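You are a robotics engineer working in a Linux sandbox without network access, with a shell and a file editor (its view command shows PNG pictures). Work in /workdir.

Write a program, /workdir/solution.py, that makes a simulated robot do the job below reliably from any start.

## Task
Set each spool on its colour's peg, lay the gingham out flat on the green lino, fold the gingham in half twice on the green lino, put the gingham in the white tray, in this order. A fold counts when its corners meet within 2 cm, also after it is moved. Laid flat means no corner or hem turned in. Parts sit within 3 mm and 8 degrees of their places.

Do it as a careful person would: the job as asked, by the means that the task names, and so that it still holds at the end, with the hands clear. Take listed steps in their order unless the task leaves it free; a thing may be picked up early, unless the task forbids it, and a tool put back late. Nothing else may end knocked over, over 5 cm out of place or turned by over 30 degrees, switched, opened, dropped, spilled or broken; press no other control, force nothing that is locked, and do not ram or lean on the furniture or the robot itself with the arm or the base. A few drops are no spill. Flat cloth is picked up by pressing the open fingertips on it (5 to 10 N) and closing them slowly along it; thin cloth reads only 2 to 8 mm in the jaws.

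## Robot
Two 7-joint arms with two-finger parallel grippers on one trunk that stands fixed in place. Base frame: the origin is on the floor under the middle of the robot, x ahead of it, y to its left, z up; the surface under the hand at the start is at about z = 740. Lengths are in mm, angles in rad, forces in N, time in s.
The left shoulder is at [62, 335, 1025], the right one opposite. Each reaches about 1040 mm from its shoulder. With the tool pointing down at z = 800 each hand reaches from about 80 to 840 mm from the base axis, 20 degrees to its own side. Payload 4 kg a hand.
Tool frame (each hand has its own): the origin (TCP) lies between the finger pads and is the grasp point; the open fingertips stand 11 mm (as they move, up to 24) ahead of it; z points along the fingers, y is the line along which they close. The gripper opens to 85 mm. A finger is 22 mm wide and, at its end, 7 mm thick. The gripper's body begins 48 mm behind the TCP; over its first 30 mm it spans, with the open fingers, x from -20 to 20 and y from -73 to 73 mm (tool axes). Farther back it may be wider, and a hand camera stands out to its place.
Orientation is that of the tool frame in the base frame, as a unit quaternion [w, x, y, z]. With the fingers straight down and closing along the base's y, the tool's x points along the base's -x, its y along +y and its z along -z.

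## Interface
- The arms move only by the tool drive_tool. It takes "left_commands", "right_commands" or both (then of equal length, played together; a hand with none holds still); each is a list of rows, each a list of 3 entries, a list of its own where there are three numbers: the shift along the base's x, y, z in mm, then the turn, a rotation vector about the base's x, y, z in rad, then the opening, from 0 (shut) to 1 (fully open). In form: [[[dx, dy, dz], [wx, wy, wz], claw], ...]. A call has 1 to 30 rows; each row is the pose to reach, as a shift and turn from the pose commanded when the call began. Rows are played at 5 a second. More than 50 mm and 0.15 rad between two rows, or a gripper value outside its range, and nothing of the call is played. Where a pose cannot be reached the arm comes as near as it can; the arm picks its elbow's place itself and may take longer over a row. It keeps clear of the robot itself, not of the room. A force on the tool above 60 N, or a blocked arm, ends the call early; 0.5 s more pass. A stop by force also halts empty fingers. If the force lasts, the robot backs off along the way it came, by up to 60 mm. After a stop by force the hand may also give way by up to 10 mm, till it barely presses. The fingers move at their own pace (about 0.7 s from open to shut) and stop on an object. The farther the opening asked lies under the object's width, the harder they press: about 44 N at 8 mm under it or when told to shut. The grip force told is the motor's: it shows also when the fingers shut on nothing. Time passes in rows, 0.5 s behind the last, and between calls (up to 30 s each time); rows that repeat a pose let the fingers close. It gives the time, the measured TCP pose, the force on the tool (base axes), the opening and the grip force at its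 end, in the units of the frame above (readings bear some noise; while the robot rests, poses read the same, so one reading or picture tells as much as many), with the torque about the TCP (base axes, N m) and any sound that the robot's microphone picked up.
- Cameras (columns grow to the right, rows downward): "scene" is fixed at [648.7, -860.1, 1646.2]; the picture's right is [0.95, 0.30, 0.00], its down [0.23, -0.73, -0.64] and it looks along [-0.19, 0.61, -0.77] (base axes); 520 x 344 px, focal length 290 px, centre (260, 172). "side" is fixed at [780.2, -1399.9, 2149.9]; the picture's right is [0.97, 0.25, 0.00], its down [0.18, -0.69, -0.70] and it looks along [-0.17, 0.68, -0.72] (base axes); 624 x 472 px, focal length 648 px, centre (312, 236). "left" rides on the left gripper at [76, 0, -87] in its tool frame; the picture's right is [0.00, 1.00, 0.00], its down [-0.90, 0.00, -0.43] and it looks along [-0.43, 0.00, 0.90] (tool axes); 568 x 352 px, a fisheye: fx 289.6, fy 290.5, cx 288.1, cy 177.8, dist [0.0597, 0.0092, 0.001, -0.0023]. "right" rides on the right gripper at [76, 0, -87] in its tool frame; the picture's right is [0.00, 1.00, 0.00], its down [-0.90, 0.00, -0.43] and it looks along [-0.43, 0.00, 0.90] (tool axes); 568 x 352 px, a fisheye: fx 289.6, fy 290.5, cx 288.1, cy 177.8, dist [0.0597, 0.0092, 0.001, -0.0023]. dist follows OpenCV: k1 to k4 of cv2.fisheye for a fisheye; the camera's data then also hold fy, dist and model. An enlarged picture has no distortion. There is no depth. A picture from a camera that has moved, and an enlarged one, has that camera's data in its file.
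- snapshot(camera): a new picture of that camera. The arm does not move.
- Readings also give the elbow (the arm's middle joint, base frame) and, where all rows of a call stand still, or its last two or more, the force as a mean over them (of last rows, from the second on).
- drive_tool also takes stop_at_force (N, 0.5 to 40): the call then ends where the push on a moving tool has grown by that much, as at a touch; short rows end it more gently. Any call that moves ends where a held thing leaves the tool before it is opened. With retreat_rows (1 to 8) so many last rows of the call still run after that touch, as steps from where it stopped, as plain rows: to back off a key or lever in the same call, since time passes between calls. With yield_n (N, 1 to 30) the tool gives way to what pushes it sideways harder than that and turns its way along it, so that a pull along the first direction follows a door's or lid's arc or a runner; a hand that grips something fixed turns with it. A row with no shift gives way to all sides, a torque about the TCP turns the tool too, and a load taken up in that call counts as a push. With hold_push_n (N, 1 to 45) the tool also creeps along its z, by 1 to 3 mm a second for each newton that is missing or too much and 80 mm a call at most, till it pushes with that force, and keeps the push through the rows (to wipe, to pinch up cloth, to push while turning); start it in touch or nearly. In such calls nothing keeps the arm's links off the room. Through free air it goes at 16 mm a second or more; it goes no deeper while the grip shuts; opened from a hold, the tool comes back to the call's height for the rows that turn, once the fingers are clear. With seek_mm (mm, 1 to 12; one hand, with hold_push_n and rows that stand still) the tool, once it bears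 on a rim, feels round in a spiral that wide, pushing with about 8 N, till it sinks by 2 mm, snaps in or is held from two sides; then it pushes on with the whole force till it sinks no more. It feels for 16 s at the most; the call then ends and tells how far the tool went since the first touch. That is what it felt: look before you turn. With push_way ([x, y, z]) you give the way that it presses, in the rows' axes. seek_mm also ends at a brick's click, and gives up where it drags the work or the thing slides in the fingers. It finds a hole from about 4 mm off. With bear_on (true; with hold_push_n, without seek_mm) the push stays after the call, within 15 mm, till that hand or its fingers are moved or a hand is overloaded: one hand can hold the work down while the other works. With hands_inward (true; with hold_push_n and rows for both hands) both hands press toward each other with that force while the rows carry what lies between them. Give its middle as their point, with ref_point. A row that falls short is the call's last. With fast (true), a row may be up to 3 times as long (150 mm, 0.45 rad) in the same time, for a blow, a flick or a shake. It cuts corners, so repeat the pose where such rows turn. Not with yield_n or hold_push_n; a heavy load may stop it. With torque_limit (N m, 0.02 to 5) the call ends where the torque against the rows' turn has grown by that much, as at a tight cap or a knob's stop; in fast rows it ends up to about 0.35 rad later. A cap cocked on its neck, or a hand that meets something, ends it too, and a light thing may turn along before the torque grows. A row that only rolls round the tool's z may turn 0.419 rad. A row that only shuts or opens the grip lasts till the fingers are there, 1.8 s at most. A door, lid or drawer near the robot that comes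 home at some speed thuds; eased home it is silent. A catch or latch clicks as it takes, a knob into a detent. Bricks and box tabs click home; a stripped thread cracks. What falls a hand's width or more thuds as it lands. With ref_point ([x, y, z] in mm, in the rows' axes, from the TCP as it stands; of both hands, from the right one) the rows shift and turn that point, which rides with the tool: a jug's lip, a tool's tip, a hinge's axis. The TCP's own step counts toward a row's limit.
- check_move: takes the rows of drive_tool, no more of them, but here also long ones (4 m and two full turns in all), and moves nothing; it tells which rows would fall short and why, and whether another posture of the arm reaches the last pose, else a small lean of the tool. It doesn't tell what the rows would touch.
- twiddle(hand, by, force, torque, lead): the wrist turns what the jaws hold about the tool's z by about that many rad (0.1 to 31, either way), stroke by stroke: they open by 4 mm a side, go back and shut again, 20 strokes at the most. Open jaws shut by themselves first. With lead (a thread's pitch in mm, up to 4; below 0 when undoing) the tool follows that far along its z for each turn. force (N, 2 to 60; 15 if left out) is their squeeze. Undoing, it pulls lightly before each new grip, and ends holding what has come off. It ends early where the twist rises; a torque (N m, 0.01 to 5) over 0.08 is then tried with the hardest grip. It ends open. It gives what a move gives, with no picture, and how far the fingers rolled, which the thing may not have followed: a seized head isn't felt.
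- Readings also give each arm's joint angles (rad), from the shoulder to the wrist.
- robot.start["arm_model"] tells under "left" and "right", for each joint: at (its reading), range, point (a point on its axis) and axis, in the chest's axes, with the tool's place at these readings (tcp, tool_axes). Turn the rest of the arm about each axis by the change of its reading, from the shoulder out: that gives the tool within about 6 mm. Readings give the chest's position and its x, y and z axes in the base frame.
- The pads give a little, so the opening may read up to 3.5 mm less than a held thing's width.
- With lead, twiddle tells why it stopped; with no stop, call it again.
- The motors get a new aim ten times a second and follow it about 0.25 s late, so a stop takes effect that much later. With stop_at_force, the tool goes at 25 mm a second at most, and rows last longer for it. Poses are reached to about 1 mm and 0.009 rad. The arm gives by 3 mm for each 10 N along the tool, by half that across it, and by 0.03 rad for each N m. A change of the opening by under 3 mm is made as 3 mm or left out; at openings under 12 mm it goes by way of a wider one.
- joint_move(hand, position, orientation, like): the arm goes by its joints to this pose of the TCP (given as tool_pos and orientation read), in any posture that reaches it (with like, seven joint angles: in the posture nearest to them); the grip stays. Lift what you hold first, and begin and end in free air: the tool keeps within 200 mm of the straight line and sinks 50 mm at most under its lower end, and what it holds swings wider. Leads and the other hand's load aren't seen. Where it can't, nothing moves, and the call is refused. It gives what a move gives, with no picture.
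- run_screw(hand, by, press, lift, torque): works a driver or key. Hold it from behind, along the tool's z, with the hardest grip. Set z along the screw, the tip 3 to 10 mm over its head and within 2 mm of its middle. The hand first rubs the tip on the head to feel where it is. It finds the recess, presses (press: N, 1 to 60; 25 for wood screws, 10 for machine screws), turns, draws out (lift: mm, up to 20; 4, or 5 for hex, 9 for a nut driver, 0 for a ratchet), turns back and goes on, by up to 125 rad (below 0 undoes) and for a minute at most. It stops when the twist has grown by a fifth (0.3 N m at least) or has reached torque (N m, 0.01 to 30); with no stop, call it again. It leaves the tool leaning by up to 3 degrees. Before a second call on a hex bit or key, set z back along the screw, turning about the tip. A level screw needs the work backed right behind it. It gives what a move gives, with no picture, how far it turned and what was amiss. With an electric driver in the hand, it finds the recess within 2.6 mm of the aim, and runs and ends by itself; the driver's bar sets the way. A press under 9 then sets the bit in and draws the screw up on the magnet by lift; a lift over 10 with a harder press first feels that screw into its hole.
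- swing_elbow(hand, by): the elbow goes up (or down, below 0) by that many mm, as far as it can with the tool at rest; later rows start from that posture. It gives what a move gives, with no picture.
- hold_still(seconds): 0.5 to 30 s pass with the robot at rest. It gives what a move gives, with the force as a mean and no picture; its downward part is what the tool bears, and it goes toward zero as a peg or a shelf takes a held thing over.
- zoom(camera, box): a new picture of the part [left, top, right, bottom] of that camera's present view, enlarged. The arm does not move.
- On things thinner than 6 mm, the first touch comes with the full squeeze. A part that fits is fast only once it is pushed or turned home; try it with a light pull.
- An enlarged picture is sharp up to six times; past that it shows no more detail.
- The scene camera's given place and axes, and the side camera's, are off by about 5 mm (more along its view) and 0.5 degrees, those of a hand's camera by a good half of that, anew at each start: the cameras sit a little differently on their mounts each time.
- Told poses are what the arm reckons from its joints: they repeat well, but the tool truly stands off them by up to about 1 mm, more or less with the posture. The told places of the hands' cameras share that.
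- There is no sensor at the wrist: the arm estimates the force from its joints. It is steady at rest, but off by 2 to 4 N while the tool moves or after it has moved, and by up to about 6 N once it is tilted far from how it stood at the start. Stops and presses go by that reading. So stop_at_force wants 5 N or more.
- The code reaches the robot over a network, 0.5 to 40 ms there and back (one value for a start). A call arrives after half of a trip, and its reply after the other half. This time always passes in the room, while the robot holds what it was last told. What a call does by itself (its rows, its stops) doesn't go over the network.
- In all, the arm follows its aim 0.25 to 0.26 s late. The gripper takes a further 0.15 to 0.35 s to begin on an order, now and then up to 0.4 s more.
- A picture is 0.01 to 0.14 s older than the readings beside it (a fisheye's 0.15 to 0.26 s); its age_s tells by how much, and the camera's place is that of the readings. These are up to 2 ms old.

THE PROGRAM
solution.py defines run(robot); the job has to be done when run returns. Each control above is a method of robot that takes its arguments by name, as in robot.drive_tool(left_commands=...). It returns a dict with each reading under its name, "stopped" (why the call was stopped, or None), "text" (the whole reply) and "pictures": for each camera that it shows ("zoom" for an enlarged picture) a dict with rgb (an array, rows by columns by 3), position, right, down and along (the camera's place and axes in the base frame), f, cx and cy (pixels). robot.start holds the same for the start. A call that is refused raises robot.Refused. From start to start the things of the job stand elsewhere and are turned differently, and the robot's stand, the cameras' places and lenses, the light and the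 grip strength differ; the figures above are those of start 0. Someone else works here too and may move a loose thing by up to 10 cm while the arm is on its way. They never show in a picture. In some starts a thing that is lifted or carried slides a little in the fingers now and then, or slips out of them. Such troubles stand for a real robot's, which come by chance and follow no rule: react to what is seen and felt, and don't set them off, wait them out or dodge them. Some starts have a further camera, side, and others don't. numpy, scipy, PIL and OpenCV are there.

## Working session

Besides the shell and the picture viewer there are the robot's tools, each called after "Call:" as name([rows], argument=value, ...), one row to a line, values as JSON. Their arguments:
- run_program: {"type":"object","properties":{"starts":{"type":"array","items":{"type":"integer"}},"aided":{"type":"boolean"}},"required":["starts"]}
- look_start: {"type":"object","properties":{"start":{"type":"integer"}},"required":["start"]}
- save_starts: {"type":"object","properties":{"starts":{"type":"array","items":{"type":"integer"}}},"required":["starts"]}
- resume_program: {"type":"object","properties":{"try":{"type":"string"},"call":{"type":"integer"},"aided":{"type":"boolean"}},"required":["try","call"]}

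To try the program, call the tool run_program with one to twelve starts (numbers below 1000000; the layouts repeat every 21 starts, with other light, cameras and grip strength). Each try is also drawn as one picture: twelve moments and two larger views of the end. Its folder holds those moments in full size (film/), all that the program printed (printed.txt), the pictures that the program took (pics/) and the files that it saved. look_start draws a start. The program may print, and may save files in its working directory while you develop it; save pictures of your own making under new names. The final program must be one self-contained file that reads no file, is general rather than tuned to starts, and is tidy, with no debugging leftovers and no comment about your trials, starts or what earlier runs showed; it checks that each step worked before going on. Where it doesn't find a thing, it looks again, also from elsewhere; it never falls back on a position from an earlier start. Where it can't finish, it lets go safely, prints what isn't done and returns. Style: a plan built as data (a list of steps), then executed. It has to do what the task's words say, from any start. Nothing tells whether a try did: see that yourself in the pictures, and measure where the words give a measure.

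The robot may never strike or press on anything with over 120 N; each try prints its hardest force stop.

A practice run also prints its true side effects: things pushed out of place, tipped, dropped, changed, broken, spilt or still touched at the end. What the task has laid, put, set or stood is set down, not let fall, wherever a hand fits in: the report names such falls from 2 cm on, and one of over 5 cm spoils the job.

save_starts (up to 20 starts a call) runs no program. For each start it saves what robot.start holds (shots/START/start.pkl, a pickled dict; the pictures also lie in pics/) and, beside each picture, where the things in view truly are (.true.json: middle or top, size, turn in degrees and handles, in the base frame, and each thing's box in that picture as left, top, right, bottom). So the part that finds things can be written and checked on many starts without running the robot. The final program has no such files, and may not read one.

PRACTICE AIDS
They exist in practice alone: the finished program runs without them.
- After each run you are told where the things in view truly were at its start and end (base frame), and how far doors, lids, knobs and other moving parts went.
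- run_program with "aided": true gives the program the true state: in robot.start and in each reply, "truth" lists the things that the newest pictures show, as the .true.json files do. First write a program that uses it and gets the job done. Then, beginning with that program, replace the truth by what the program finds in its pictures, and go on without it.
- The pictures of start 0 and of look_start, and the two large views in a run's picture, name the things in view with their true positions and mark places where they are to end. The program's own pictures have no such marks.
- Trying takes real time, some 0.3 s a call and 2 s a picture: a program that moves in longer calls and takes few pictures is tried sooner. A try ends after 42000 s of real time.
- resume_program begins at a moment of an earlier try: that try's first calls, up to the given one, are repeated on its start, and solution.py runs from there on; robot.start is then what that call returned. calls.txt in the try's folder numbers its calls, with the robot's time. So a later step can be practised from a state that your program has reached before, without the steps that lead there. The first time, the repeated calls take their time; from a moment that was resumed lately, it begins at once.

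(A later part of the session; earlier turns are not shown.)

```bash
cd /workdir && cat dev/cloth.py
```

```text
# ---------------------------------------------------------------- the cloth

PINCH_WIDTH, PINCH_PUSH = 40.0, 6.0
GOOD_CORNER = 0.15
MOST_LAYS = 40


def yaw_along(hand, way):
    """The yaw at which the fingers close along this way, so that it points to the other hand at a yaw of pi."""
    return np.pi + wrap(heading(way) + side_of(hand) * np.pi / 2)


def over_table(xy, yaw, width=PINCH_WIDTH):
    return Pose(at(xy, TABLE + tip_ahead(width) + 7), yaw, width=width)


def hem_pose(hand, hem, abreast=False):
    """The pose just over the cloth in which the fingers close along the hem; abreast, with the camera over the cloth."""
    if abreast:
        return over_table(hem.xy + 12 * hem.inward + (V['s'] - 45) * hem.along,
                          easy_yaw(hand, hem.xy, heading(-hem.inward), 2 * np.pi), V['w'])
    return over_table(hem.xy + FROM_HEM * hem.inward, yaw_along(hand, hem.along))


def arms_apart(poses):
    """How far each hand is from the other arm, seen from above."""
    return min(np.linalg.norm(np.linspace(SHOULDER[hand], poses[hand].p, 40)[:, :2] - poses[other(hand)].p[:2], axis=1).min()
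               for hand in HANDS)


class Cloth:
    """Lays the gingham out flat."""

    def __init__(self, bench, spools, tray):
        self.bench, self.arms, self.spools, self.tray = bench, bench.arms, spools, tray
        self.place = self.strip = self.near_end = self.far_end = self.wood = self.levels = self.view = self.sheet = None
        self.last_way = 1

    def choose_place(self):
        """Looks the table over and finds the widest strip of free lino."""
        self.bench.survey()
        view, lino = self.bench.table, self.bench.lino
        cloth = view.gingham()
        bare = view.grown(view.grown(view.lino | view.grown(cloth, 12), 12), -12)
        ys, x = view.xy[:, 0, 1], 510.0
        blocked = ys[np.any(~bare & (abs(view.xy[..., 0] - x) < SIDE / 2), 1)]
        room = abs(ys[:, None] - blocked).min(1) - SIDE / 2
        y = ys[np.argmax(np.minimum(room, 50) - 0.1 * abs(ys))]
        self.place, self.strip = np.array([x, y]), (blocked[blocked < y].max(), blocked[blocked > y].min())
        ahead = ~bare & (abs(view.xy[..., 1] - y) < SIDE / 2 - 20) & (view.xy[..., 0] > x + SIDE / 2)
        self.near_end, self.far_end = view.xy[lino, 0].min(), np.min(view.xy[ahead, 0] - 30, initial=780)
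        if self.wood is None:
            self.wood = view.grown(view.grown(~view.lino & ~view.grown(cloth, 20), -3), 4)
        board = view.box(self.spools.board, self.spools.way, 170, 95)
        self.levels = {TABLE + 35: view.distance(view.grown(view.grown(self.wood & ~board, -6), 4)),
                       STAND_TOP + SPOOL_LENGTH + 2: view.distance(view.box(self.spools.stand, self.spools.way, 152, 32))}
        print(stamp(), "place", self.place, self.strip, self.near_end, self.far_end)  # dev

    def make_room(self):
        """Slides the tray a little way off if the cloth would hardly fit beside it."""
        self.choose_place()
        self.tray.find()
        lacking = SIDE + 85 - (self.strip[1] - self.strip[0])
        if lacking > 15 and not self.tray.slid:
            self.tray.slide(min(lacking, TRAY_PLAY))
            self.tray.find()
            self.wood = None
            self.choose_place()
        print(stamp(), "tray", self.tray.middle, np.degrees(heading(self.tray.way)), TRUTH.get("white tray"))  # dev

    def read(self, pictures, middle, half=330):
        self.view = view = Map(pictures, TABLE + 2, middle, half)
        outlines = view.outlines(view.gingham(self.bench.table.at(self.wood, view.xy) > 0.5))
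        if not outlines or area(outlines[0]) < (np.min(half) / 3.5) ** 2:
            raise Trouble("the gingham is not in sight")
        corners = find_corners(view, outlines[0])
        show(view, outlines[0], corners)  # dev
        return outlines[0], corners

    def inspect(self, middle):
        """The outline and corners of the cloth that lies about there, seen with both hands."""
        return self.read(self.bench.look_with_both([middle + [0, 115 * side_of(h)] for h in HANDS], 470), middle)

    def find(self):
        """The outline and corners of the cloth, wherever on the table it lies."""
        with contextlib.suppress(Trouble):
            outline, corners = self.inspect(self.place)
            if abs(outline - self.place).max() < 300:
                return outline, corners
        self.choose_place()
        return self.read(self.bench.overview, (540, -85), np.array([400, 640]))

    def can_pinch(self, hand, pose):
        return in_reach(hand, pose, 20) and abs(pose.yaw - mid_yaw(hand, pose.p)) < 2.6 \
            and clearance(self.bench.table, self.levels, pose) > 0

    def bear(self, paths, push):
        """Takes the hands through these poses while they press down."""
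        self.arms.move(paths, step=8, hold_push_n=push, push_way=[0, 0, -1])

    def press(self, hands, push):
        self.bear({hand: [self.arms.pose(hand).shifted(-4 * UP)] * 4 for hand in hands}, push)

    def gather(self, poses, push=PINCH_PUSH, creep=None):
        """Presses the open fingertips on the cloth, shuts them, moving by creep meanwhile, and lifts a little."""
        arms = self.arms
        self.bench.travel_both(poses)
        self.press(poses, push)
        if creep is not None:
            self.bear({hand: [arms.pose(hand).but(width=pose.width * (1 - t)).shifted(t * creep) for t in np.linspace(0, 1, 7)[1:]]
                       for hand, pose in poses.items()}, push)
        self.bear({hand: [arms.pose(hand).but(width=0)] for hand in poses}, push)
        self.rise(poses, 28)
        state("pinched")  # dev
        return self.holds(poses)

    def put_back(self, poses):
        """Lowers what the fingers have gathered and draws it flat again by opening them."""
        self.arms.move({hand: [pose.but(width=0)] for hand, pose in poses.items()}, step=15)
        self.press(poses, PINCH_PUSH)
        self.bear({hand: [self.arms.pose(hand).but(width=pose.width + 2)] for hand, pose in poses.items()}, PINCH_PUSH)
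        self.rise(poses, 20)

    def pinch(self, poses):
        if not self.gather(poses):
            self.put_back(poses)
            raise Trouble("the fingers missed the cloth")

    def rise(self, hands, by):
        self.arms.move({hand: [self.arms.pose(hand).shifted(by * UP)] for hand in hands}, step=28)

    def holds(self, hands):
        return all(self.arms.opening(hand) > 0.9 for hand in hands)

    def check_hold(self, hands):
        if not self.holds(hands):
            raise Trouble("the cloth is not in the fingers")

    def take_hems(self, hems):
        """Looks at each hand's place on a hem from close by and pinches it."""
        abreast = len(hems) > 1
        self.bench.travel_both({hand: eye_pose(hand, hem.xy, 240, hem_pose(hand, hem, True).yaw if abreast else None)
                                for hand, hem in hems.items()})
        poses = {}
        for hand, hem in hems.items():
            found = [h for c in self.read([self.bench.picture(hand)], hem.xy, 130)[1] for h in c.hems
                     if norm(h.xy - hem.xy) < 25 and min(h.along @ hem.along, h.inward @ hem.inward) > 0.7]
            view = self.view
            if not found and view.at(view.warmth, hem.xy + FROM_HEM * hem.inward) < 0.11:
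                raise Trouble("a corner is no longer where it was seen")
            poses[hand] = hem_pose(hand, min(found or [hem], key=lambda h: norm(h.xy - hem.xy)), abreast)
        self.pinch(poses)

    def release(self, hands):
        self.arms.grip({hand: PINCH_WIDTH for hand in hands})
        self.rise(hands, 55)
        state("released")  # dev

    def let_go(self):
        """Lays down on the lino whatever the hands still hold, opens them and lifts them clear."""
        arms = self.arms
        holders = [hand for hand in HANDS if arms.asked[hand] == 0 and self.holds([hand])]
        for hand in HANDS:
            if hand not in holders[:1]:
                arms.grip({hand: 50})
                self.bench.lift_clear(hand)
        for hand in holders[:1]:
            with contextlib.suppress(Trouble):
                self.trail(hand)
            arms.grip({hand: 50})
        self.bench.go_home()

    def lane(self, hand):
        return self.place + [-200, -130 * side_of(hand)], self.place + [165, 25 + 180 * side_of(hand)]

    def trail(self, hand):
        """Lifts the held cloth till it hangs free and lays it out behind the hand."""
        self.bench.park(other(hand))
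        first, last = self.lane(hand)
        now, yaw = self.arms.pose(hand), yaw_along(hand, first - last)
        lift = [now.but(p=at(now.p, TABLE + 200)), Pose(at((now.p[:2] + self.place) / 2, TABLE + 450), now.yaw, width=0),
                Pose(at(first, TABLE + 470), yaw, width=0)]
        self.bench.go(hand, *[reachable(hand, pose) for pose in lift], step=35)
        self.arms.rest(1.0)
        lay = [Pose(at(first + t * (last - first), TABLE + z), yaw, width=0) for t, z in ((0.35, 300), (0.7, 130), (1, 60))]
        self.bench.go(hand, *[reachable(hand, pose) for pose in lay], step=28)
        state("trailed")  # dev
        self.check_hold([hand])

    def shake_out(self, outline):
        """Takes the heap by its top and draws it out, so that a corner trails behind."""
        view, middle = self.view, centroid(outline)
        inside = view.xy[view.grown(view.filled(outline), -15)][::23]
        options = ((hand, reachable(hand, over_table(xy, mid_yaw(hand, xy), 50)))
                   for xy in sorted(inside, key=lambda xy: norm(xy - middle))
                   for hand in sorted(HANDS, key=lambda h: norm(xy - SHOULDER[h][:2])))
        hand, pose = next((option for option in options if self.can_pinch(*option)), (None, None))
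        if not hand:
            raise Trouble("the gingham is out of reach")
        self.bench.park(other(hand))
        self.bench.travel(hand, pose.shifted((20 if area(outline) < 0.35 * SIDE ** 2 else 6) * UP))
        self.arms.grip({hand: 0})
        state("heap")  # dev
        if self.arms.opening(hand) < 1:
            self.arms.grip({hand: pose.width})
            self.pinch({hand: pose})
        return hand

    def abreast(self, middle, z, gap, yaws=None, turn=np.pi / 2):
        """Poses of the shut hands that far apart on a level line."""
        poses = {hand: Pose(at(middle + side_of(hand) * gap / 2 * toward(turn), TABLE + z),
                            yaws[hand] if yaws else np.pi, width=0) for hand in HANDS}
        return {hand: reachable(hand, within_reach(hand, pose)) for hand, pose in poses.items()}

    def move_abreast(self, stages, **options):
        self.bench.move({hand: [stage[hand] for stage in stages] for hand in HANDS}, **options)

    def gap(self):
        return norm(self.arms.pose("left").p - self.arms.pose("right").p)

    def hang(self, goal, height, yaws=None):
        """Lifts the cloth by both hands and brings them side by side over the goal."""
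        now = {hand: self.arms.pose(hand) for hand in HANDS}
        line, middle = now["left"].p - now["right"].p, (now["left"].p + now["right"].p)[:2] / 2
        turn = wrap(np.pi / 2 - heading(line))
        self.move_abreast([self.abreast(middle + t * (goal - middle), z * height, norm(line[:2]) - 4,
                                        {h: now[h].yaw + t * ((yaws[h] if yaws else np.pi) - now[h].yaw) for h in HANDS},
                                        heading(line) + t * turn)
                           for t, z in ((0, 0.33), (0.2, 0.66), (0.5, 0.95), (0.75, 1), (1, 1))], step=35)

    def draw_taut(self, middle, height, most, yaws=None):
        """Draws the hands apart till the cloth between them is taut; tells how far apart they are then."""
        for _ in range(4):
            goal = self.abreast(middle, height, max(self.gap(), most), yaws)
            free = self.arms.move({hand: [goal[hand]] for hand in HANDS}, stop_at_force=7)
            pull = (self.arms.force("right") - self.arms.force("left"))[1] / 2
            print("  stretch", round(self.gap()), round(pull, 1))  # dev
            if free or pull > 2.5:
                break
        state("taut")  # dev
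        self.check_hold(HANDS)
        return self.gap() - (0 if free else 7)

    def spread(self):
        """Hangs the cloth between the hands and lays it down behind them; tells how far apart they are."""
        end = self.place[0] + SIDE / 2 - 18
        start = np.array([end - 467, self.place[1]])
        self.hang(start, 385)
        gap = self.draw_taut(start, 385, 440)
        aside = max(gap - SIDE, 0) / 2
        self.move_abreast([self.abreast(start + [x, y], z, gap) for x, y, z in
                           ((0, 0, 368), (100, 0, 316), (422, aside, 64), (467, aside, 59))], step=25)
        state("laid")  # dev
        return gap

    def lay_by_sides(self, hems):
        """Hangs the cloth by two opposite hems, lays it down behind the hands and strokes the held pleat flat."""
        arms, way = self.arms, -np.sign(hems["left"].along[0])
        yaws = {"left": np.pi / 2, "right": 3 * np.pi / 2}
        end = self.place + [way * (SIDE / 2 - 62), 0]
        start = np.array([np.clip(end[0] - way * 440, 215, self.far_end), end[1]])
        self.take_hems(hems)
        self.hang(start, 355, yaws)
        gap = self.draw_taut(start, 355, max(self.gap() + 6, SIDE - 28), yaws)

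        def stage(xy, tips, tilt=0.0):
            poses = self.abreast(xy, tips + tip_ahead(0), gap, yaws)
            return {hand: pose.but(lean=[way * tilt, 0]).shifted(tip_ahead(0) * np.array([-way * np.sin(tilt), 0, np.cos(tilt) - 1]))
                    if tilt else pose for hand, pose in poses.items()}

        landing = [stage(end - [way * back, 0], tips, tilt) for back, tips, tilt in V['path']]
        self.move_abreast([stage(start, 314), stage(start + [way * 105, 0], 276), stage(end - [way * (V['path'][0][0] + 40), 0], 50),
                           landing[0]], step=25)
        self.move_abreast(landing[1:], step=10)
        state("lowered")  # dev
        self.press(HANDS, PINCH_PUSH)
        self.bear({hand: [arms.pose(hand).but(width=V['w'] + 4)] for hand in HANDS}, PINCH_PUSH)
        self.bear({hand: [arms.pose(hand).shifted([way * 25, 0, 0])] for hand in HANDS}, 4)
        self.rise(HANDS, 55)
        self.last_way = way
        state("smoothed")  # dev

    def next_corner(self, holder, aim, adjacent):
        """Takes, with the free hand, the best corner of the cloth that trails behind the holder."""
        free, held = other(holder), self.arms.pose(holder)
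        yaw = yaw_along(free, held.p[:2] - aim)
        options = []
        for corner in self.read([self.bench.look(free, aim, 430, yaw + np.pi / 2, WIDE)], aim, 300)[1]:
            distance = norm(corner.xy - held.p[:2])
            for hem in corner.hems:
                pose = hem_pose(free, hem)
                if self.can_pinch(free, pose) and arms_apart({free: pose, holder: held}) > 165:
                    merit = min(corner.quality, 0.45) + (235 < distance < 345) * (0.5 if adjacent else 0.2 * (corner.quality > 0.15))
                    options.append((merit + distance / 4000 + 0.02 * hem.along @ unit(held.p[:2] - hem.xy), corner, hem))
        if not options:
            raise Trouble("no second corner is free")
        _, corner, hem = max(options, key=lambda option: option[0])
        print("  next", corner.xy, round(corner.quality, 2), round(norm(corner.xy - held.p[:2])))  # dev
        self.take_hems({free: hem})

    def open_out(self, holder, by_corner):
        """Opens the held cloth out, taking corner after corner with the free hand till two of them share a hem."""
        spread = False
        for _ in range(5):
            if not spread:
                self.trail(holder)
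            aim = self.place + [-40, 0] if spread else np.mean(self.lane(holder), 0) + [-50, -45 * side_of(holder)]
            self.next_corner(holder, aim, spread)
            spread, by_corner = by_corner, True
            if spread and self.spread() < 350:
                break
            self.release([holder])
            holder = other(holder)
        self.release([hand for hand in HANDS if self.arms.asked[hand] == 0])

    def best_pair(self, outline, corners):
        """Places on two opposite hems, near the ends of the hem between them, that the hands can take together; or None."""
        pairs, open_share = [], area(outline) / SIDE ** 2
        for left, right in itertools.permutations(corners, 2):
            line, front = left.xy - right.xy, (left.hem_toward(right.xy), right.hem_toward(left.xy))
            hems = {hand: corner.hems[corner.hems[0] is hem] for hand, corner, hem in zip(HANDS, (left, right), front)}
            shared = min(-front[0].along @ unit(line), front[1].along @ unit(line), front[0].inward @ front[1].inward) > 0.85
            square = min(-side_of(hand) * hem.inward @ unit(line) for hand, hem in hems.items()) > 0.7
            quality = min(left.quality, right.quality)
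            if shared and square and 270 < norm(line) < SIDE + 25 and unit(line)[1] > 0.6 and (quality > 0.2 or open_share > 0.65) \
                    and all(self.can_pinch(hand, hem_pose(hand, hem, True)) for hand, hem in hems.items()):
                pairs.append((quality + min(norm(line), SIDE) / 200 + 0.3 * self.last_way * front[0].inward[0], hems))
        return max(pairs, key=lambda pair: pair[0])[1] if pairs else None

    def lay_flat(self):
        """Lays the cloth down by a hem again and again; where that gains nothing, opens it out anew from a corner."""
        self.last_way, widest, idle = 1, 0, 0
        for attempt in range(MOST_LAYS):
            self.bench.untwist()
            outline, corners = self.find()
            self.sheet = Sheet(outline)
            print("  sheet", self.sheet.sides, round(self.sheet.flaw, 1), round(self.sheet.area / SIDE ** 2, 3))  # dev
            if self.sheet.is_flat():
                if not ENOUGH(): widest = 0  # dev
                else:  # dev
                 return
            idle = 0 if self.sheet.area > 1.015 * widest else idle + 1
            widest = max(widest, self.sheet.area)
            vary()  # dev
            pair = self.best_pair(outline, corners) if idle < (2 if widest < 0.9 * SIDE ** 2 else 5) else None
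            singles = [(hand, hem) for c in corners if c.quality > GOOD_CORNER for hem in c.hems
                       for hand in sorted(HANDS, key=lambda h: -side_of(h) * (c.xy - self.place)[1])
                       if self.can_pinch(hand, hem_pose(hand, hem))]
            try:
                if pair:
                    self.lay_by_sides(pair)
                    continue
                self.last_way, widest = 1, 0
                if singles:
                    hand, hem = singles[attempt % len(singles) if idle else 0]
                    self.bench.park(other(hand))
                    self.take_hems({hand: hem})
                    self.open_out(hand, True)
                else:
                    self.open_out(self.shake_out(outline), False)
            except Trouble as trouble:
                print(f"gingham: {trouble}; looking again")
                self.let_go()
        raise Trouble("the gingham does not lie flat")
```

```bash
cd /workdir && cat dev/fold.py dev/plan.py dev/tray.py
```

```text
# ---------------------------------------------------------------- folding

FOLD_WIDTH, FOLD_LEAN = 44.0, 0.3
SECOND_PINCHES = ((7, 32), (11, 35), (5, 30), (14, 40), (8, 33))
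FOLD_DRAG, FOLD_STROKE = 285.0, 20.0
TOW_WIDTH, TOW_DEPTH, TOW_TILT = 32.0, 4.0, 0.17
HELD_AHEAD, TRAILER, STEER = 12.0, 152.0, np.pi / 4


def leaning(hand, pose, way):
    """The pose, leaning that way about its fingertips as far as the arm needs."""
    for angle in np.arange(0, 0.7, 0.02):
        trial = pose.but(lean=angle * way).shifted(np.sin(angle) * at(-tip_ahead(pose.width) * way, 11))
        if in_reach(hand, trial, 20):
            return trial
    return pose


def on_edge(xy, yaw, inward, depth, width):
    """The pose that leans inward, with the outer corners of the fingertips just over the cloth, that far from its edge."""
    along, tip_face = at(np.sin(FOLD_LEAN) * inward, -np.cos(FOLD_LEAN)), at(np.cos(FOLD_LEAN) * inward, np.sin(FOLD_LEAN))
    corner = at(xy + depth * inward, TABLE + 10)
    return Pose(corner - tip_ahead(width) * along + 11 * tip_face, yaw, FOLD_LEAN * inward, width)


def held_point(pose):
    return pose.p + HELD_AHEAD * pose.axes[:, 2]


def tow_path(hitch, facing, goal, beyond):
    """The places and headings of a towed cloth's front that bring it, straight, that far beyond the goal."""
    path = []
    for _ in range(80):
        axle = hitch - TRAILER * toward(facing)
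        error = wrap(heading(goal - axle) - facing)
        left = beyond - (hitch - goal) @ toward(facing) if abs(error) < 0.5 else 1e3
        if left < 1:
            break
        step, steer = min(20.0, left), np.clip(5 * error, -STEER, STEER)
        hitch, facing = hitch + step * toward(facing + steer), facing + step * np.sin(steer) / TRAILER
        path.append((hitch, facing, left - step))
    return path


class Folder:
    """Folds the flat cloth by lifting its middle line and laying it down to one side, and tows it into the tray."""

    def __init__(self, cloth, tray):
        self.cloth, self.tray, self.bench, self.arms = cloth, tray, cloth.bench, cloth.arms
        self.spine_way = self.depth = self.breadth = None

    def middle_line(self, turn):
        """Each hand's end of the cloth's middle line that runs most nearly that way from right to left, and its heading."""
        ends = dict(zip(HANDS, self.cloth.sheet.edge_middles(toward(turn))[::2]))
        return ends, turn + wrap(heading(ends["left"] - ends["right"]) - turn)

    def lay_over(self, yaws, lean, line, turn, end, way):
        """Lifts the cloth till both halves hang, turns the line of the hands and lays the cloth down going that way."""
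        arms, move, sheet = self.arms, self.cloth.move_abreast, self.cloth.sheet
        left, right = (held_point(arms.pose(hand)) for hand in HANDS)
        middle, gap, start = (left + right)[:2] / 2, norm(left - right) + 2, end - FOLD_DRAG * way
        self.depth, self.breadth = sheet.extent(across(toward(line))).mean() / 2, sheet.extent(toward(line)).mean()
        self.spine_way, hangs = way, self.depth - 6

        def stage(xy, height, angle):
            poses = {}
            for hand in HANDS:
                outward = side_of(hand) * toward(angle)
                place = at(xy + gap / 2 * outward, TABLE + height)
                pose = reachable(hand, Pose(place + HELD_AHEAD * UP, angle + yaws[hand], -lean * outward, 0))
                poses[hand] = off_shoulder(hand, pose.shifted(place - held_point(pose)))
            return poses

        top = hangs + 42
        move([stage(middle, height, line) for height in (110, top)], step=30)
        move([stage(middle + t * (start - middle), top, line + t * (turn - line)) for t in np.linspace(0, 1, 7)[1:]], step=35)
        arms.rest(1.0)
        state("hang")  # dev
        self.cloth.check_hold(HANDS)
        move([stage(end - back * way, height, turn) for back, height in
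              ((FOLD_DRAG, hangs + 6), (FOLD_DRAG - 105, hangs - 27), (FOLD_STROKE + 25, 38), (FOLD_STROKE - 5, 19))], step=25)
        state(f"laid {miss()}")  # dev
        arms.grip({hand: 34 for hand in HANDS})
        self.cloth.press(HANDS, 3)
        self.cloth.bear({hand: [arms.pose(hand).shifted(at(FOLD_STROKE * way, 0))] for hand in HANDS}, 3)
        arms.move({hand: [arms.pose(hand).shifted(at(8 * way, rise)) for rise in (25, 60)] for hand in HANDS}, step=20)
        self.check_fold(self.cloth.inspect(end - self.depth / 2 * way)[0])

    def check_fold(self, outline):
        """Layers that do not lie on each other make the outline larger than half the cloth."""
        self.cloth.sheet = sheet = Sheet(outline)
        deeper, broader = sheet.extent(self.spine_way) - self.depth, sheet.extent(across(self.spine_way)) - self.breadth
        state(f"FOLD deeper {deeper} broader {broader} flaw {sheet.flaw:.1f} miss {miss()}")  # dev
        if abs(deeper).max() > 14 or abs(broader).max() > 18 or sheet.flaw > 15:
            raise Trouble("the corners do not meet")

    def fold_once(self):
        """Lifts the cloth by the middles of its near and far hems and lays it down sideways."""
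        low, high = self.cloth.strip
        side = 1 if low + high < 0 else -1
        end = max((low if side > 0 else -high) + 25, -240) + FOLD_DRAG
        slant = side * max(end - 50, 0) / 420
        turn, yaws = (1 - side) * np.pi / 2, {hand: (1 + side) * np.pi / 2 for hand in HANDS}
        ends, line = self.middle_line(turn)
        self.cloth.pinch({hand: leaning(hand, over_table(ends[hand] - FROM_HEM * side_of(hand) * toward(line), line + yaws[hand],
                                                         FOLD_WIDTH), side_of(hand) * toward(line)) for hand in HANDS})
        self.lay_over(yaws, 0, line, turn + slant, np.array([self.cloth.place[0] - 100 * abs(slant), side * end]),
                      toward(side * np.pi / 2 + slant))

    def second_lane(self):
        """Where the second fold is to lie, and facing which way, so that one bend leads from there into the tray."""
        tray, y = self.tray, min(self.cloth.strip[1] - 120, 165)
        aside = across(tray.way)

        def spine(way):
            return tray.middle[0] + way * TRAILER - (way * TRAILER + (y - TRAILER - tray.middle[1]) * aside[1]) / aside[0]

        if spine(1) > 490:
            return np.array([np.clip(spine(1), 220 + FOLD_DRAG, 620), y]), toward(0)
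        return np.array([min(max(spine(-1), self.cloth.near_end + 130), self.cloth.far_end - FOLD_DRAG), y]), toward(np.pi)

    def holds_all_layers(self, hand):
        """Whether lino shows right under the lifted pleat, as it does not if a layer was left behind."""
        picture, pose = self.bench.picture(hand, FINGERTIPS), self.arms.pose(hand)
        inward = unit(pose.lean)
        places = held_point(pose)[:2] + lattice(np.arange(-4, 4.1), np.arange(-2, 2.1, 0.5)) @ np.array([across(inward), inward])
        red, green, _ = picture.sample(np.array([at(xy, TABLE + 3) for xy in places]))[0].reshape(9, -1, 3).mean(1).T
        print("  under", " ".join(f"{v:.2f}" for v in np.log((red + 3) / (green + 3))))  # dev
        return self.cloth.holds([hand]) and np.min((red + 3) / (green + 3)) < 1.05

    def fold_twice(self):
        """Lifts the strip by the middles of its long edges, with a pinch so narrow that it takes both layers."""
        cloth, yaws = self.cloth, {"left": np.pi, "right": 0.0}
        ends, line = self.middle_line(np.pi / 2)
        for hand in sorted(HANDS, key=lambda h: -ends[h] @ self.spine_way):
            for depth, width in SECOND_PINCHES:
                pose = on_edge(ends[hand], line + yaws[hand], -side_of(hand) * toward(line), depth, width)
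                if cloth.gather({hand: pose}, 10) and self.holds_all_layers(hand):
                    break
                peek(self.bench, [hand])  # dev
                cloth.put_back({hand: pose})
            else:
                raise Trouble("the fingers do not take both layers")
        peek(self.bench)  # dev
        self.lay_over(yaws, FOLD_LEAN, line, np.pi / 2, *self.second_lane())

    def find_square(self, near):
        """The outline of the folded cloth that lies about there, on the lino or in the tray."""
        tray = self.tray
        view = Map([self.bench.look("right", near, 400, box=WIDE)], TABLE + 6, near, 230)
        in_tray, at_tray = (view.box(tray.middle, tray.way, half, half) for half in (TRAY_INSIDE, TRAY_HALF + 22))
        white = np.percentile(view.saturation[in_tray & view.seen], 25) if (in_tray & view.seen).any() else 0
        cloth = view.gingham((self.bench.table.at(self.cloth.wood, view.xy) > 0.5) & ~in_tray)
        cloth &= ~at_tray | (view.saturation > white + 0.11)
        outlines = view.outlines(view.grown(view.grown(view.grown(view.grown(cloth, -2), 10), -20), 12))
        top(view)  # dev
        if not outlines or area(outlines[0]) < 100 ** 2:
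            raise Trouble("the folded gingham is not where it was")
        return view.outlines(view.filled(hull(view.xy[cloth & view.grown(view.filled(outlines[0]), 5)])))[0]

    def tow(self):
        """Takes the folded cloth by the middle of its second fold and draws it over the rim into the tray."""
        hand, arms, tray = "right", self.arms, self.tray
        front, rear = self.cloth.sheet.edge_middles(self.spine_way)[::2]
        facing, hitch = heading(front - rear), front - TOW_DEPTH * unit(front - rear)
        path = tow_path(hitch, facing, tray.middle, self.depth / 2 - 10)
        if not path:
            raise Trouble("the gingham lies askew on the tray")
        roll = min(np.pi / 2 * np.arange(-5, 6, 2), key=lambda r: max(abs(f + r - mid_yaw(hand, p)) for p, f, _ in path))
        way = toward(facing)
        pose = over_table(hitch + 22 * TOW_TILT * way, facing + roll, TOW_WIDTH).but(lean=-TOW_TILT * way).shifted(8 * UP)
        if self.cloth.gather({hand: pose}, creep=at(-0.42 * TOW_WIDTH * way, 0)):
            peek(self.bench, [hand])  # dev
            arms.go(hand, *[Pose(at(p, TABLE + min(np.interp(left, [0, 25, 70], [34, 50, 74]), 54 + 3 * i)), f + roll, width=0)
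                            for i, (p, f, left) in enumerate(path)])
        end = arms.pose(hand)
        self.spine_way = toward(end.yaw - roll)
        arms.grip({hand: 34})
        arms.go(hand, *[arms.pose(hand).shifted(at(8 * self.spine_way, rise)) for rise in (25, 70)], step=20)
        return end.p[:2] - self.depth / 2 * self.spine_way

    def put_away(self):
        near = self.cloth.sheet.middle
        for _ in range(5):
            self.tray.find()
            outline = self.find_square(near)
            self.check_fold(outline)
            state(f"TRAY over {self.tray.overhang(outline):.0f}")  # dev
            if self.tray.overhang(outline) < 0:
                return
            near = self.tow()
        raise Trouble("the gingham is not inside the tray")


# ---------------------------------------------------------------- the plan

Step = collections.namedtuple("Step", "name act let_go steps_back")
MOST_SETBACKS = 8


def make_plan(bench):
    spools, tray = Spools(bench), Tray(bench)
    cloth = Cloth(bench, spools, tray)
    folder = Folder(cloth, tray)
    return [
        Step("look the table over", bench.get_ready, bench.go_home, 0),
        Step("set each spool on its peg", spools.set_all, spools.recover, 0),
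        Step("make room on the lino", cloth.make_room, cloth.let_go, 0),
        Step("lay the gingham out flat", cloth.lay_flat, cloth.let_go, 0),
        Step("fold the gingham in half", folder.fold_once, cloth.let_go, 1),
        Step("fold it in half again", folder.fold_twice, cloth.let_go, 2),
        Step("put the gingham in the tray", folder.put_away, cloth.let_go, 3),
        Step("see that the spools are still on their pegs", spools.set_all, spools.recover, 0),
        Step("take the hands clear", bench.go_home, bench.go_home, 0),
    ]


def run(robot):
    plan, done, setbacks = make_plan(Bench(robot)), 0, 0
    plan = dev_plan(robot, plan)  # dev
    while done < len(plan):
        step = plan[done]
        try:
            print(stamp(), "==", step.name)  # dev
            step.act()
            done += 1
        except Exception as trouble:
            print(_tb.format_exc()[-500:]) if not isinstance(trouble, Trouble) else 0  # dev
            print(f"could not {step.name}: {trouble}")
            with contextlib.suppress(Trouble, robot.Refused):
                step.let_go()
            done, setbacks = done - step.steps_back, setbacks + 1
            if setbacks > MOST_SETBACKS:
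                print("not done:", "; ".join(left.name for left in plan[done:]))
                return
    print("the job is done")


# ---------------------------------------------------------------- the tray

TRAY_HALF, TRAY_INSIDE, TRAY_RIM, TRAY_PLAY = 130.0, 126.0, TABLE + 30, 42.0


def whiteness(view):
    return view.seen & (view.saturation < 0.25) & (view.rgb[..., 2] > 1.15 * view.ground[..., 2])


def fit_tray(view, near):
    """The middle of the white square that lies about there and the way its sides run, most nearly along -y; or None."""
    white, side = blur(whiteness(view), 1.5), np.linspace(-100, 100, 9)
    best = np.array([near[0], near[1], -np.pi / 2])
    for span, swing, gap in ((104, np.pi / 4, 11), (10, 0.1, 3), (2, 0.02, 1.5)):
        trials = best + lattice(*[np.linspace(-limit, limit, 27) for limit in (span, span, swing)])
        cos, sin = np.cos(trials[:, 2:]), np.sin(trials[:, 2:])

        def share(half):
            u, v = np.vstack([lattice(side, [-half, half]), lattice([-half, half], side)]).T
            return view.at(white, trials[:, None, :2] + np.stack([cos * u - sin * v, sin * u + cos * v], -1)).mean(1)

        contrast = share(TRAY_HALF - gap) - share(TRAY_HALF + gap)
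        if gap > 10 and contrast.max() < 0.45:
            return None
        best = trials[contrast.argmax()]
    return best[:2], toward(wrap(best[2] + np.pi / 2, np.pi / 2) - np.pi / 2)


class Tray:
    """Finds the white tray, and slides it a little if it is in the way."""

    def __init__(self, bench):
        self.bench, self.arms = bench, bench.arms
        self.middle, self.way, self.picture, self.slid = None, None, None, False

    def find(self):
        """Looks at the tray from straight above."""
        bench = self.bench
        table = bench.table
        depth = table.distance(~whiteness(table)) * bench.lino
        brightest = table.xy[np.unravel_index(depth.argmax(), depth.shape)]
        bench.park("left")
        for place in [self.middle] * (self.middle is not None) + [brightest] + list(lattice((420, 620), (-450, -250, -50))):
            for _ in range(3):
                self.picture = bench.look("right", place, 430, box=WIDE)
                found = fit_tray(Map([self.picture], TRAY_RIM, place, 290), place)
                if not found:
                    break
                if norm(found[0] - place) < 45:
                    self.middle, self.way = found
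                    return
                place = found[0]
        raise Trouble("the tray is not in sight")

    def slide(self, by):
        """Pushes the tray that far along its sides, with both open fingers on its wall."""
        hand, wall = "right", self.middle - (TRAY_HALF + 11) * self.way
        pose = Pose(at(wall, TABLE + 12 + tip_ahead(FULL_OPENING)), easy_yaw(hand, wall, heading(self.way)))
        self.bench.travel(hand, pose.shifted(at(-16 * self.way, 0)))
        self.slid = True
        self.arms.go(hand, pose.shifted(at(by * self.way, 0)), stop_at_force=20)
        self.bench.go(hand, *[self.arms.pose(hand).shifted(at(-10 * self.way, rise)) for rise in (0, 60)])

    def overhang(self, outline):
        """How far the outline reaches beyond the inside of the tray."""
        return abs((outline - self.middle) @ np.array([self.way, across(self.way)]).T).max() - TRAY_INSIDE
```

```bash
cd /workdir && cat dev/seecloth.py; cat dev/log.py dev/clog.py dev/x.py dev/full.py dev/tail.py dev/mk.sh dev/e42.py dev/e43.py dev/e45.py dev/r.sh
```

```text
# ---------------------------------------------------------------- finding the cloth

SIDE, CHECK = 360.0, 20.5
FROM_SIDE, FROM_HEM = 45.0, 10.0


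class Hem:
    """A place at the cloth's edge, the way the edge runs there and the way into the cloth."""

    def __init__(self, xy, along, inward):
        self.xy, self.along, self.inward = xy, along, inward


class Corner:
    """A tip of an outline, the edges a little way from it, and how much it looks like a flat true corner (0 to 1)."""

    def __init__(self, xy, hems, quality):
        self.xy, self.hems, self.quality = xy, hems, quality

    def hem_toward(self, xy):
        return max(self.hems, key=lambda hem: hem.along @ (xy - self.xy))


def evenly(outline):
    """The outline as smooth points a millimetre apart, counterclockwise."""
    closed = np.vstack([outline, outline[:1]])
    closed[:-1] = np.mean([np.roll(outline, k, 0) for k in range(-2, 3)], 0)
    closed[-1] = closed[0]
    run = np.concatenate([[0], np.cumsum(np.linalg.norm(np.diff(closed, axis=0), axis=1))])
    points = np.column_stack([np.interp(np.arange(0, run[-1]), run, closed[:, i]) for i in (0, 1)])
    return points if cv2.contourArea(points.astype(np.float32), oriented=True) > 0 else points[::-1]


def fit_edge(points):
    """The middle of the points, the way they run and how far they stray from that line."""
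    middle = points.mean(0)
    _, spread, axes = np.linalg.svd(points - middle, full_matrices=False)
    return middle, axes[0] * np.sign(axes[0] @ (points[-1] - points[0])), spread[1] / np.sqrt(len(points))


def crossing(a, e, b, f):
    """Where the line through a along e meets the line through b along f."""
    return a + e * np.linalg.lstsq(np.column_stack([e, -f]), b - a, rcond=None)[0][0]


def checks_along(view, xy, edges):
    """The share of the pattern at a corner that is made up of stripes along its two edges."""
    places = lattice(*[np.arange(3, 3 + 2 * CHECK)] * 2)
    tint = view.at(np.log(view.rgb[..., 0] / view.rgb[..., 2]), xy + places @ np.array(edges))
    tint -= tint.mean()
    powers = [max(abs(np.mean(tint * np.exp(2j * np.pi * places[:, i] / (CHECK * k)))) ** 2 for k in (0.94, 1, 1.06))
              for i in (0, 1)]
    return 4 * np.sqrt(powers[0] * powers[1]) / max(tint.var(), 1e-4)


def find_corners(view, outline):
    """The outline's tips, those most like a true corner first."""
    points = evenly(outline)
    ahead, behind = (np.roll(points, k, 0) - points for k in (-22, 22))
    angle = np.arctan2(ahead[:, 0] * behind[:, 1] - ahead[:, 1] * behind[:, 0], np.sum(ahead * behind, 1)) % (2 * np.pi)
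    sharpest = np.min([np.roll(angle, k) for k in range(-22, 23)], 0)
    corners = []
    for i in np.flatnonzero((angle <= sharpest) & (angle < 2.4)):
        def edges(first, last):
            return [fit_edge(points[(i + s * np.arange(first, last)) % len(points)]) for s in (1, -1)]

        (a, e, stray_e), (b, f, stray_f) = edges(7, 44)
        meet = crossing(a, e, b, f)
        blunt = np.linalg.norm(points - meet, axis=1).min()
        xy = meet if blunt < 7 else points[i]
        shape = np.exp(-(e @ f / 0.45) ** 2 - (max(stray_e, stray_f) / 2.5) ** 2 - (max(blunt - 2.5, 0) / 5) ** 2)
        beside = lattice([-9], np.arange(-9, 30, 3))
        free = view.at(view.seen & (view.warmth < 0.11), xy + np.vstack([beside, beside[:, ::-1]]) @ np.array([e, f]))
        hems = [Hem(middle + way * (FROM_SIDE - (middle - xy) @ way), way, s * across(way))
                for s, (middle, way, _) in zip((1, -1), edges(20, 75))]
        corners.append(Corner(xy, hems, shape * free.mean() ** 2 * checks_along(view, xy, (e, f))))
    return sorted(corners, key=lambda corner: -corner.quality)


class Sheet:
    """The four-sided figure that fits an outline, and how far the outline falls short of it."""

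    def __init__(self, outline):
        points = evenly(outline)
        corners = cv2.boxPoints(cv2.minAreaRect(points.astype(np.float32))).astype(float)
        corners = np.array(sorted(corners, key=lambda corner: heading(corner - points.mean(0))))
        for band in (40, 15, 8):
            lines = []
            for a, b in zip(corners, np.roll(corners, -1, 0)):
                along, inside = (points - a) @ (b - a) / norm(b - a) ** 2, (points - a) @ across(unit(b - a))
                near = (abs(along - 0.5) < 0.42) & (abs(inside) < band)
                lines.append(fit_edge(points[near])[:2] if near.sum() > 30 else (a, unit(b - a)))
            corners = np.array([crossing(*lines[i - 1], *lines[i]) for i in range(4)])
        self.corners, self.middle, self.area = corners, corners.mean(0), area(outline)
        self.sides = np.linalg.norm(np.roll(corners, -1, 0) - corners, axis=1)
        rims = [np.linspace(corners[i - 1], corners[i], 80) for i in range(4)]
        self.flaw = -min(cv2.pointPolygonTest(points.astype(np.float32), tuple(p), True) for p in np.vstack(rims))

    def is_flat(self):
        return self.sides.min() > SIDE - 12 and self.flaw < 8 and 0.995 < self.area / SIDE ** 2 < 1.1

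    def edge_middles(self, way):
        """The middles of the four edges, counterclockwise from the one that lies that way."""
        middles = (self.corners + np.roll(self.corners, -1, 0)) / 2
        return np.roll(middles, -np.argmax(middles @ way), 0)

    def extent(self, way):
        """The lengths of the two sides that run most nearly that way."""
        first = np.argmax((np.roll(self.corners, -1, 0) - self.corners) @ way / self.sides)
        return self.sides[[first, first - 2]]

import time, pickle
np.set_printoptions(precision=1,suppress=True,linewidth=170)
TRUTH={}; LIMIT=[1e9]
class Spy:
    def __init__(self,robot): self.r=robot; self.start=robot.start; self.Refused=robot.Refused; self.n=0; self.keep(robot.start)
    def keep(self,r):
        for t in r.get('truth') or []: TRUTH[t['name']]=t
        if 'clock' in r: TRUTH['clock']=r['clock']
        for h in HANDS:
            if h+'_elbow' in r and r[h+'_elbow'][2]<960: print(stamp(),'ELBOW',h,r[h+'_elbow'])
        return r
    def __getattr__(self,k):
        f=getattr(self.r,k)
        def g(**kw):
            if TRUTH.get('clock',0)>LIMIT[0]: raise SystemExit
            self.n+=1; TRUTH['call']=self.n; return self.keep(f(**kw))
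        return g
def stamp(): return f"[{TRUTH.get('call',0)} t{TRUTH.get('clock',0):.0f}]"
def note(S,spool,grasp,room):
    T=[(norm(np.array(t['centre'][:2])-spool.xy),n,t) for n,t in TRUTH.items() if 'spool' in n]
    tr=''
    if T: _,n,t=min(T); tr=f"{n[:5]} T{t['tilt']} z{t['centre'][2]} err{spool.xy-t['centre'][:2]}"
    print(stamp(),'spool',spool.xy,None if spool.axis is None else round(np.degrees(heading(spool.axis))),tr,grasp.use,'yaw',round(grasp.pose.yaw,2),'lean',grasp.lean,'w',grasp.width,'room',round(room,1))
_move=Arms.move
def _m(self,paths,**kw):
    ok=_move(self,paths,**kw)
    if not ok and not ('stop_at_force' in kw and self.last['stopped'] and 'as much as' in self.last['stopped']):
        print(stamp(),'  NOT OK',{h:(np.round(p[-1].p),round(p[-1].yaw,2),np.round(p[-1].lean,2),np.round(self.pose(h).p),round(self.pose(h).yaw,2),self.last[h+'_joint angles']) for h,p in paths.items()},str(self.last['stopped'])[:160],[l[:200] for l in self.last['text'].split('\n') if not l.startswith(('left_','right_','chest','clock')) and 'joints allow' not in l][:2])
    return ok
Arms.move=_m

def gtruth():
    g=TRUTH.get('gingham')
    return (np.round(g['own_corners']).astype(int).tolist(),g['lies_open']) if g else None
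SHOWN=[0]; CUR={}
def show(view,outline,corners,tag=''):
    im=np.ascontiguousarray(view.rgb[:,:,::-1].clip(0,255).astype(np.uint8)); px=lambda p:tuple(np.round((np.array(p[:2])-view.origin)/view.grain).astype(int).tolist())
    cv2.polylines(im,[np.round((outline-view.origin)/view.grain).astype(np.int32)],True,(255,0,0),1)
    g=gtruth()
    for t in g[0] if g else []: cv2.circle(im,px(t),6,(255,0,255),2)
    im=np.ascontiguousarray(im[::-1])
    for c in corners:
        if c.quality>0.04:
            x,y=px(c.xy-24*unit(c.hems[0].along+c.hems[1].along)); cv2.putText(im,'%d'%(100*c.quality),(x-12,len(im)-y+6),0,0.75,(0,255,255),2)
    SHOWN[0]+=1; big=len(im)>280
    cv2.imwrite(f"{'v' if big else 'c'}{TRUTH.get('call',0):03d}.jpg",im)
    print(stamp(),'see' if big else ' close',[(np.round(c.xy).astype(int).tolist(),round(float(c.quality),2))+((round(min(norm(c.xy-t[:2]) for t in g[0])),) if g else ()) for c in corners[:4 if big else 1] if c.quality>0.04],g[1] if g and big else '')
def state(tag):
    r=CUR['B'].arms.last; i=lambda v:np.round(v).astype(int).tolist()
    print(stamp(),tag,*[f"{h[0]}{i(r[h+'_tool_pos'])} w{r[h+'_gripper_width']}" for h in HANDS if CUR['B'].arms.asked[h]<30],*(gtruth() or ()))
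FINE=[0]
def ENOUGH(): return FINE[0]>=0
def begin(robot,limit):
    LIMIT[0]=limit; B=CUR['B']=Bench(Spy(robot)); return B
import os
def TC(): return np.array(TRUTH['gingham']['own_corners'],float)
KNOWN={'8':([-.2,1.4,-3.8],[.8,3.2,.1],[510.,-47]),'18':([1.5,-2.5,0],[-.8,1.4,1.7],[510.,-93])}
RUN=int(os.getcwd().split('/')[-1][:3])
def start(robot):
    B=begin(robot,2000); l,r,p=KNOWN[os.getcwd().split('start')[-1].split('_')[0]]; B.offsets={'left':np.array(l),'right':np.array(r)}
    C=Cloth(B); C.place=np.array(p); C.far_end=780; return B,C,B.arms
PICS=[]
def peek(B,hands=HANDS,box=(204,130,372,298)):
    for h in hands:
        PICS.append(cv2.resize(B.robot.zoom(camera=h,box=list(box))['pictures']['zoom']['rgb'][:,:,::-1],(330,330),interpolation=cv2.INTER_AREA))
def wide(B,xy,half=230,cam='side'):
    s=B.robot.start['pictures'].get(cam) or SIDECAM
    d=np.array(xy,float)-s['position']; u=np.array([d@s['right'],d@s['down']])/(d@s['along'])*s['f']+[s['cx'],s['cy']]; r=half*s['f']/(d@s['along'])
    PICS.append(cv2.resize(B.robot.zoom(camera=cam,box=[int(v) for v in (*(u-r),*(u+r))])['pictures']['zoom']['rgb'][:,:,::-1],(330,330),interpolation=cv2.INTER_AREA))
def top(view): PICS.append(cv2.resize(np.ascontiguousarray(view.rgb[::-1,:,::-1].clip(0,255).astype(np.uint8)),(330,330),interpolation=cv2.INTER_AREA))
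def dump(cols=5):
    P=PICS+[np.zeros_like(PICS[0])]*(-len(PICS)%cols)
    cv2.imwrite('peek.jpg',np.vstack([np.hstack(P[i:i+cols]) for i in range(0,len(P),cols)]))
def miss():
    T=TC(); D=np.linalg.norm(T[:,None]-T[None],axis=-1); return np.round(np.sort(D[np.triu_indices(4,1)])).astype(int).tolist()

SKIP=(); LIM=1000
def dev_plan(robot,plan):
    B=CUR['B']=plan[0].act.__self__; B.robot=B.arms.robot=Spy(robot); LIMIT[0]=LIM
    if 1 in SKIP: plan[1]=plan[1]._replace(act=plan[1].act.__self__.find_stand)
    return [s for i,s in enumerate(plan) if i==1 or i not in SKIP]
def miss():
    if 'gingham' not in TRUTH: return ''
    T=TC(); D=np.linalg.norm(T[:,None]-T[None],axis=-1); return np.round(np.sort(D[np.triu_indices(4,1)])).astype(int).tolist()
def top(view): cv2.imwrite(f"t{TRUTH.get('call',0):03d}.jpg",view.rgb[::-1,:,::-1].clip(0,255).astype(np.uint8))
def peek(B,hands=HANDS,box=(204,130,372,298)):
    cv2.imwrite(f"p{TRUTH.get('call',0):03d}.jpg",np.hstack([cv2.resize(B.robot.zoom(camera=h,box=list(box))['pictures']['zoom']['rgb'][:,:,::-1],(330,330),interpolation=cv2.INTER_AREA) for h in hands]))

import builtins as _b, traceback as _tb
_log=open('log.txt','w')
def print(*a,**k):
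    k.pop('flush',None); _b.print(*a,file=_log,flush=True,**k)
_run=run
def run(robot):
    try: _run(robot)
    except SystemExit: print('ABORT')
    except Exception: print(_tb.format_exc()); _b.print('EXC')
#!/bin/bash
cd /workdir; f=""; for n in "$@"; do f="$f dev/$n.py"; done
cat $f dev/tail.py > solution.py && python3 -m py_compile solution.py && date
def run(robot):
    global SECOND_PINCHES
    B=begin(robot,3000); l,r,p=KNOWN[os.getcwd().split('start')[-1]]; B.offsets={'left':np.array(l),'right':np.array(r)}
    B.arms.rest(); B.survey(); S=Spools(B); B.park('right'); S.find_stand()
    T=Tray(B); C=Cloth(B,S,T); F=Folder(C,T); C.make_room()
    C.sheet=Sheet(C.inspect(np.array([515.,-30]))[0]); F.spine_way=toward(np.pi/2); state(f'strip {C.sheet.sides}')
    SECOND_PINCHES=VAR.get(RUN,())+SECOND_PINCHES
    F.fold_twice()
VAR={92:((9,46),)}
SKIP=(); LIM=1400
def P0(t): return [(0,44,t),(0,33,t),(0,24,t),(0,14,.6*t),(0,5,0)]
def P1(t): return [(35,44,t),(25,28,t),(22,16,t),(15,10,.5*t),(0,6,0)]
VARS=[dict(w=31,s=30.5,path=P1(.3)),dict(w=38,s=30.5,path=P1(.3)),dict(w=35,s=30.5,path=P0(.4))]
V={}; VN=[int(os.getcwd().split('start')[-1])]
def vary():
    VN[0]+=1; V.update(VARS[VN[0]%len(VARS)]); print('  var',VN[0]%len(VARS))
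def run(robot):
    B=begin(robot,3000); l,r,p=KNOWN[os.getcwd().split('start')[-1]]; B.offsets={'left':np.array(l),'right':np.array(r)}
    B.arms.rest(); B.survey(); S=Spools(B); B.park('right'); S.find_stand()
    T=Tray(B); C=Cloth(B,S,T); F=Folder(C,T); C.make_room()
    C.sheet=Sheet(C.inspect(np.array([515.,50]))[0]); F.spine_way=toward(np.pi); F.depth,F.breadth=189,176.5
    F.put_away()
#!/bin/bash
# short logs and pictures of runs
cd /workdir; date; F=""
for r in "$@"; do echo "-- $r"; grep -E "strip|hem|pinched|hang|FOLD|TRAY|Trouble|could|Error|NOT OK" runs/${r}_start*/log.txt | cut -c1-190 | head -14
F="$F $(ls runs/${r}_start*/[vpt][0-9]*.jpg | awk -F/ '{print substr($3,2) " " $0}' | sort | cut -d' ' -f2 | head -12)"; done
python3 - $F <<'P'
import cv2,numpy as np,sys
T=[]
for f in sys.argv[1:]:
    i=cv2.imread(f)
    if '/v' in f: i=i[170:-170,170:-170]
    for k in range(round(i.shape[1]/i.shape[0])): T.append(cv2.resize(i[:,k*i.shape[0]:(k+1)*i.shape[0]],(240,240),interpolation=cv2.INTER_AREA))
import os; n=int(os.environ.get("N",8)); T+=[T[0]*0]*(-len(T)%n); cv2.imwrite('view/m.png',np.vstack([np.hstack(T[i:i+n]) for i in range(0,len(T),n)]))
P
```

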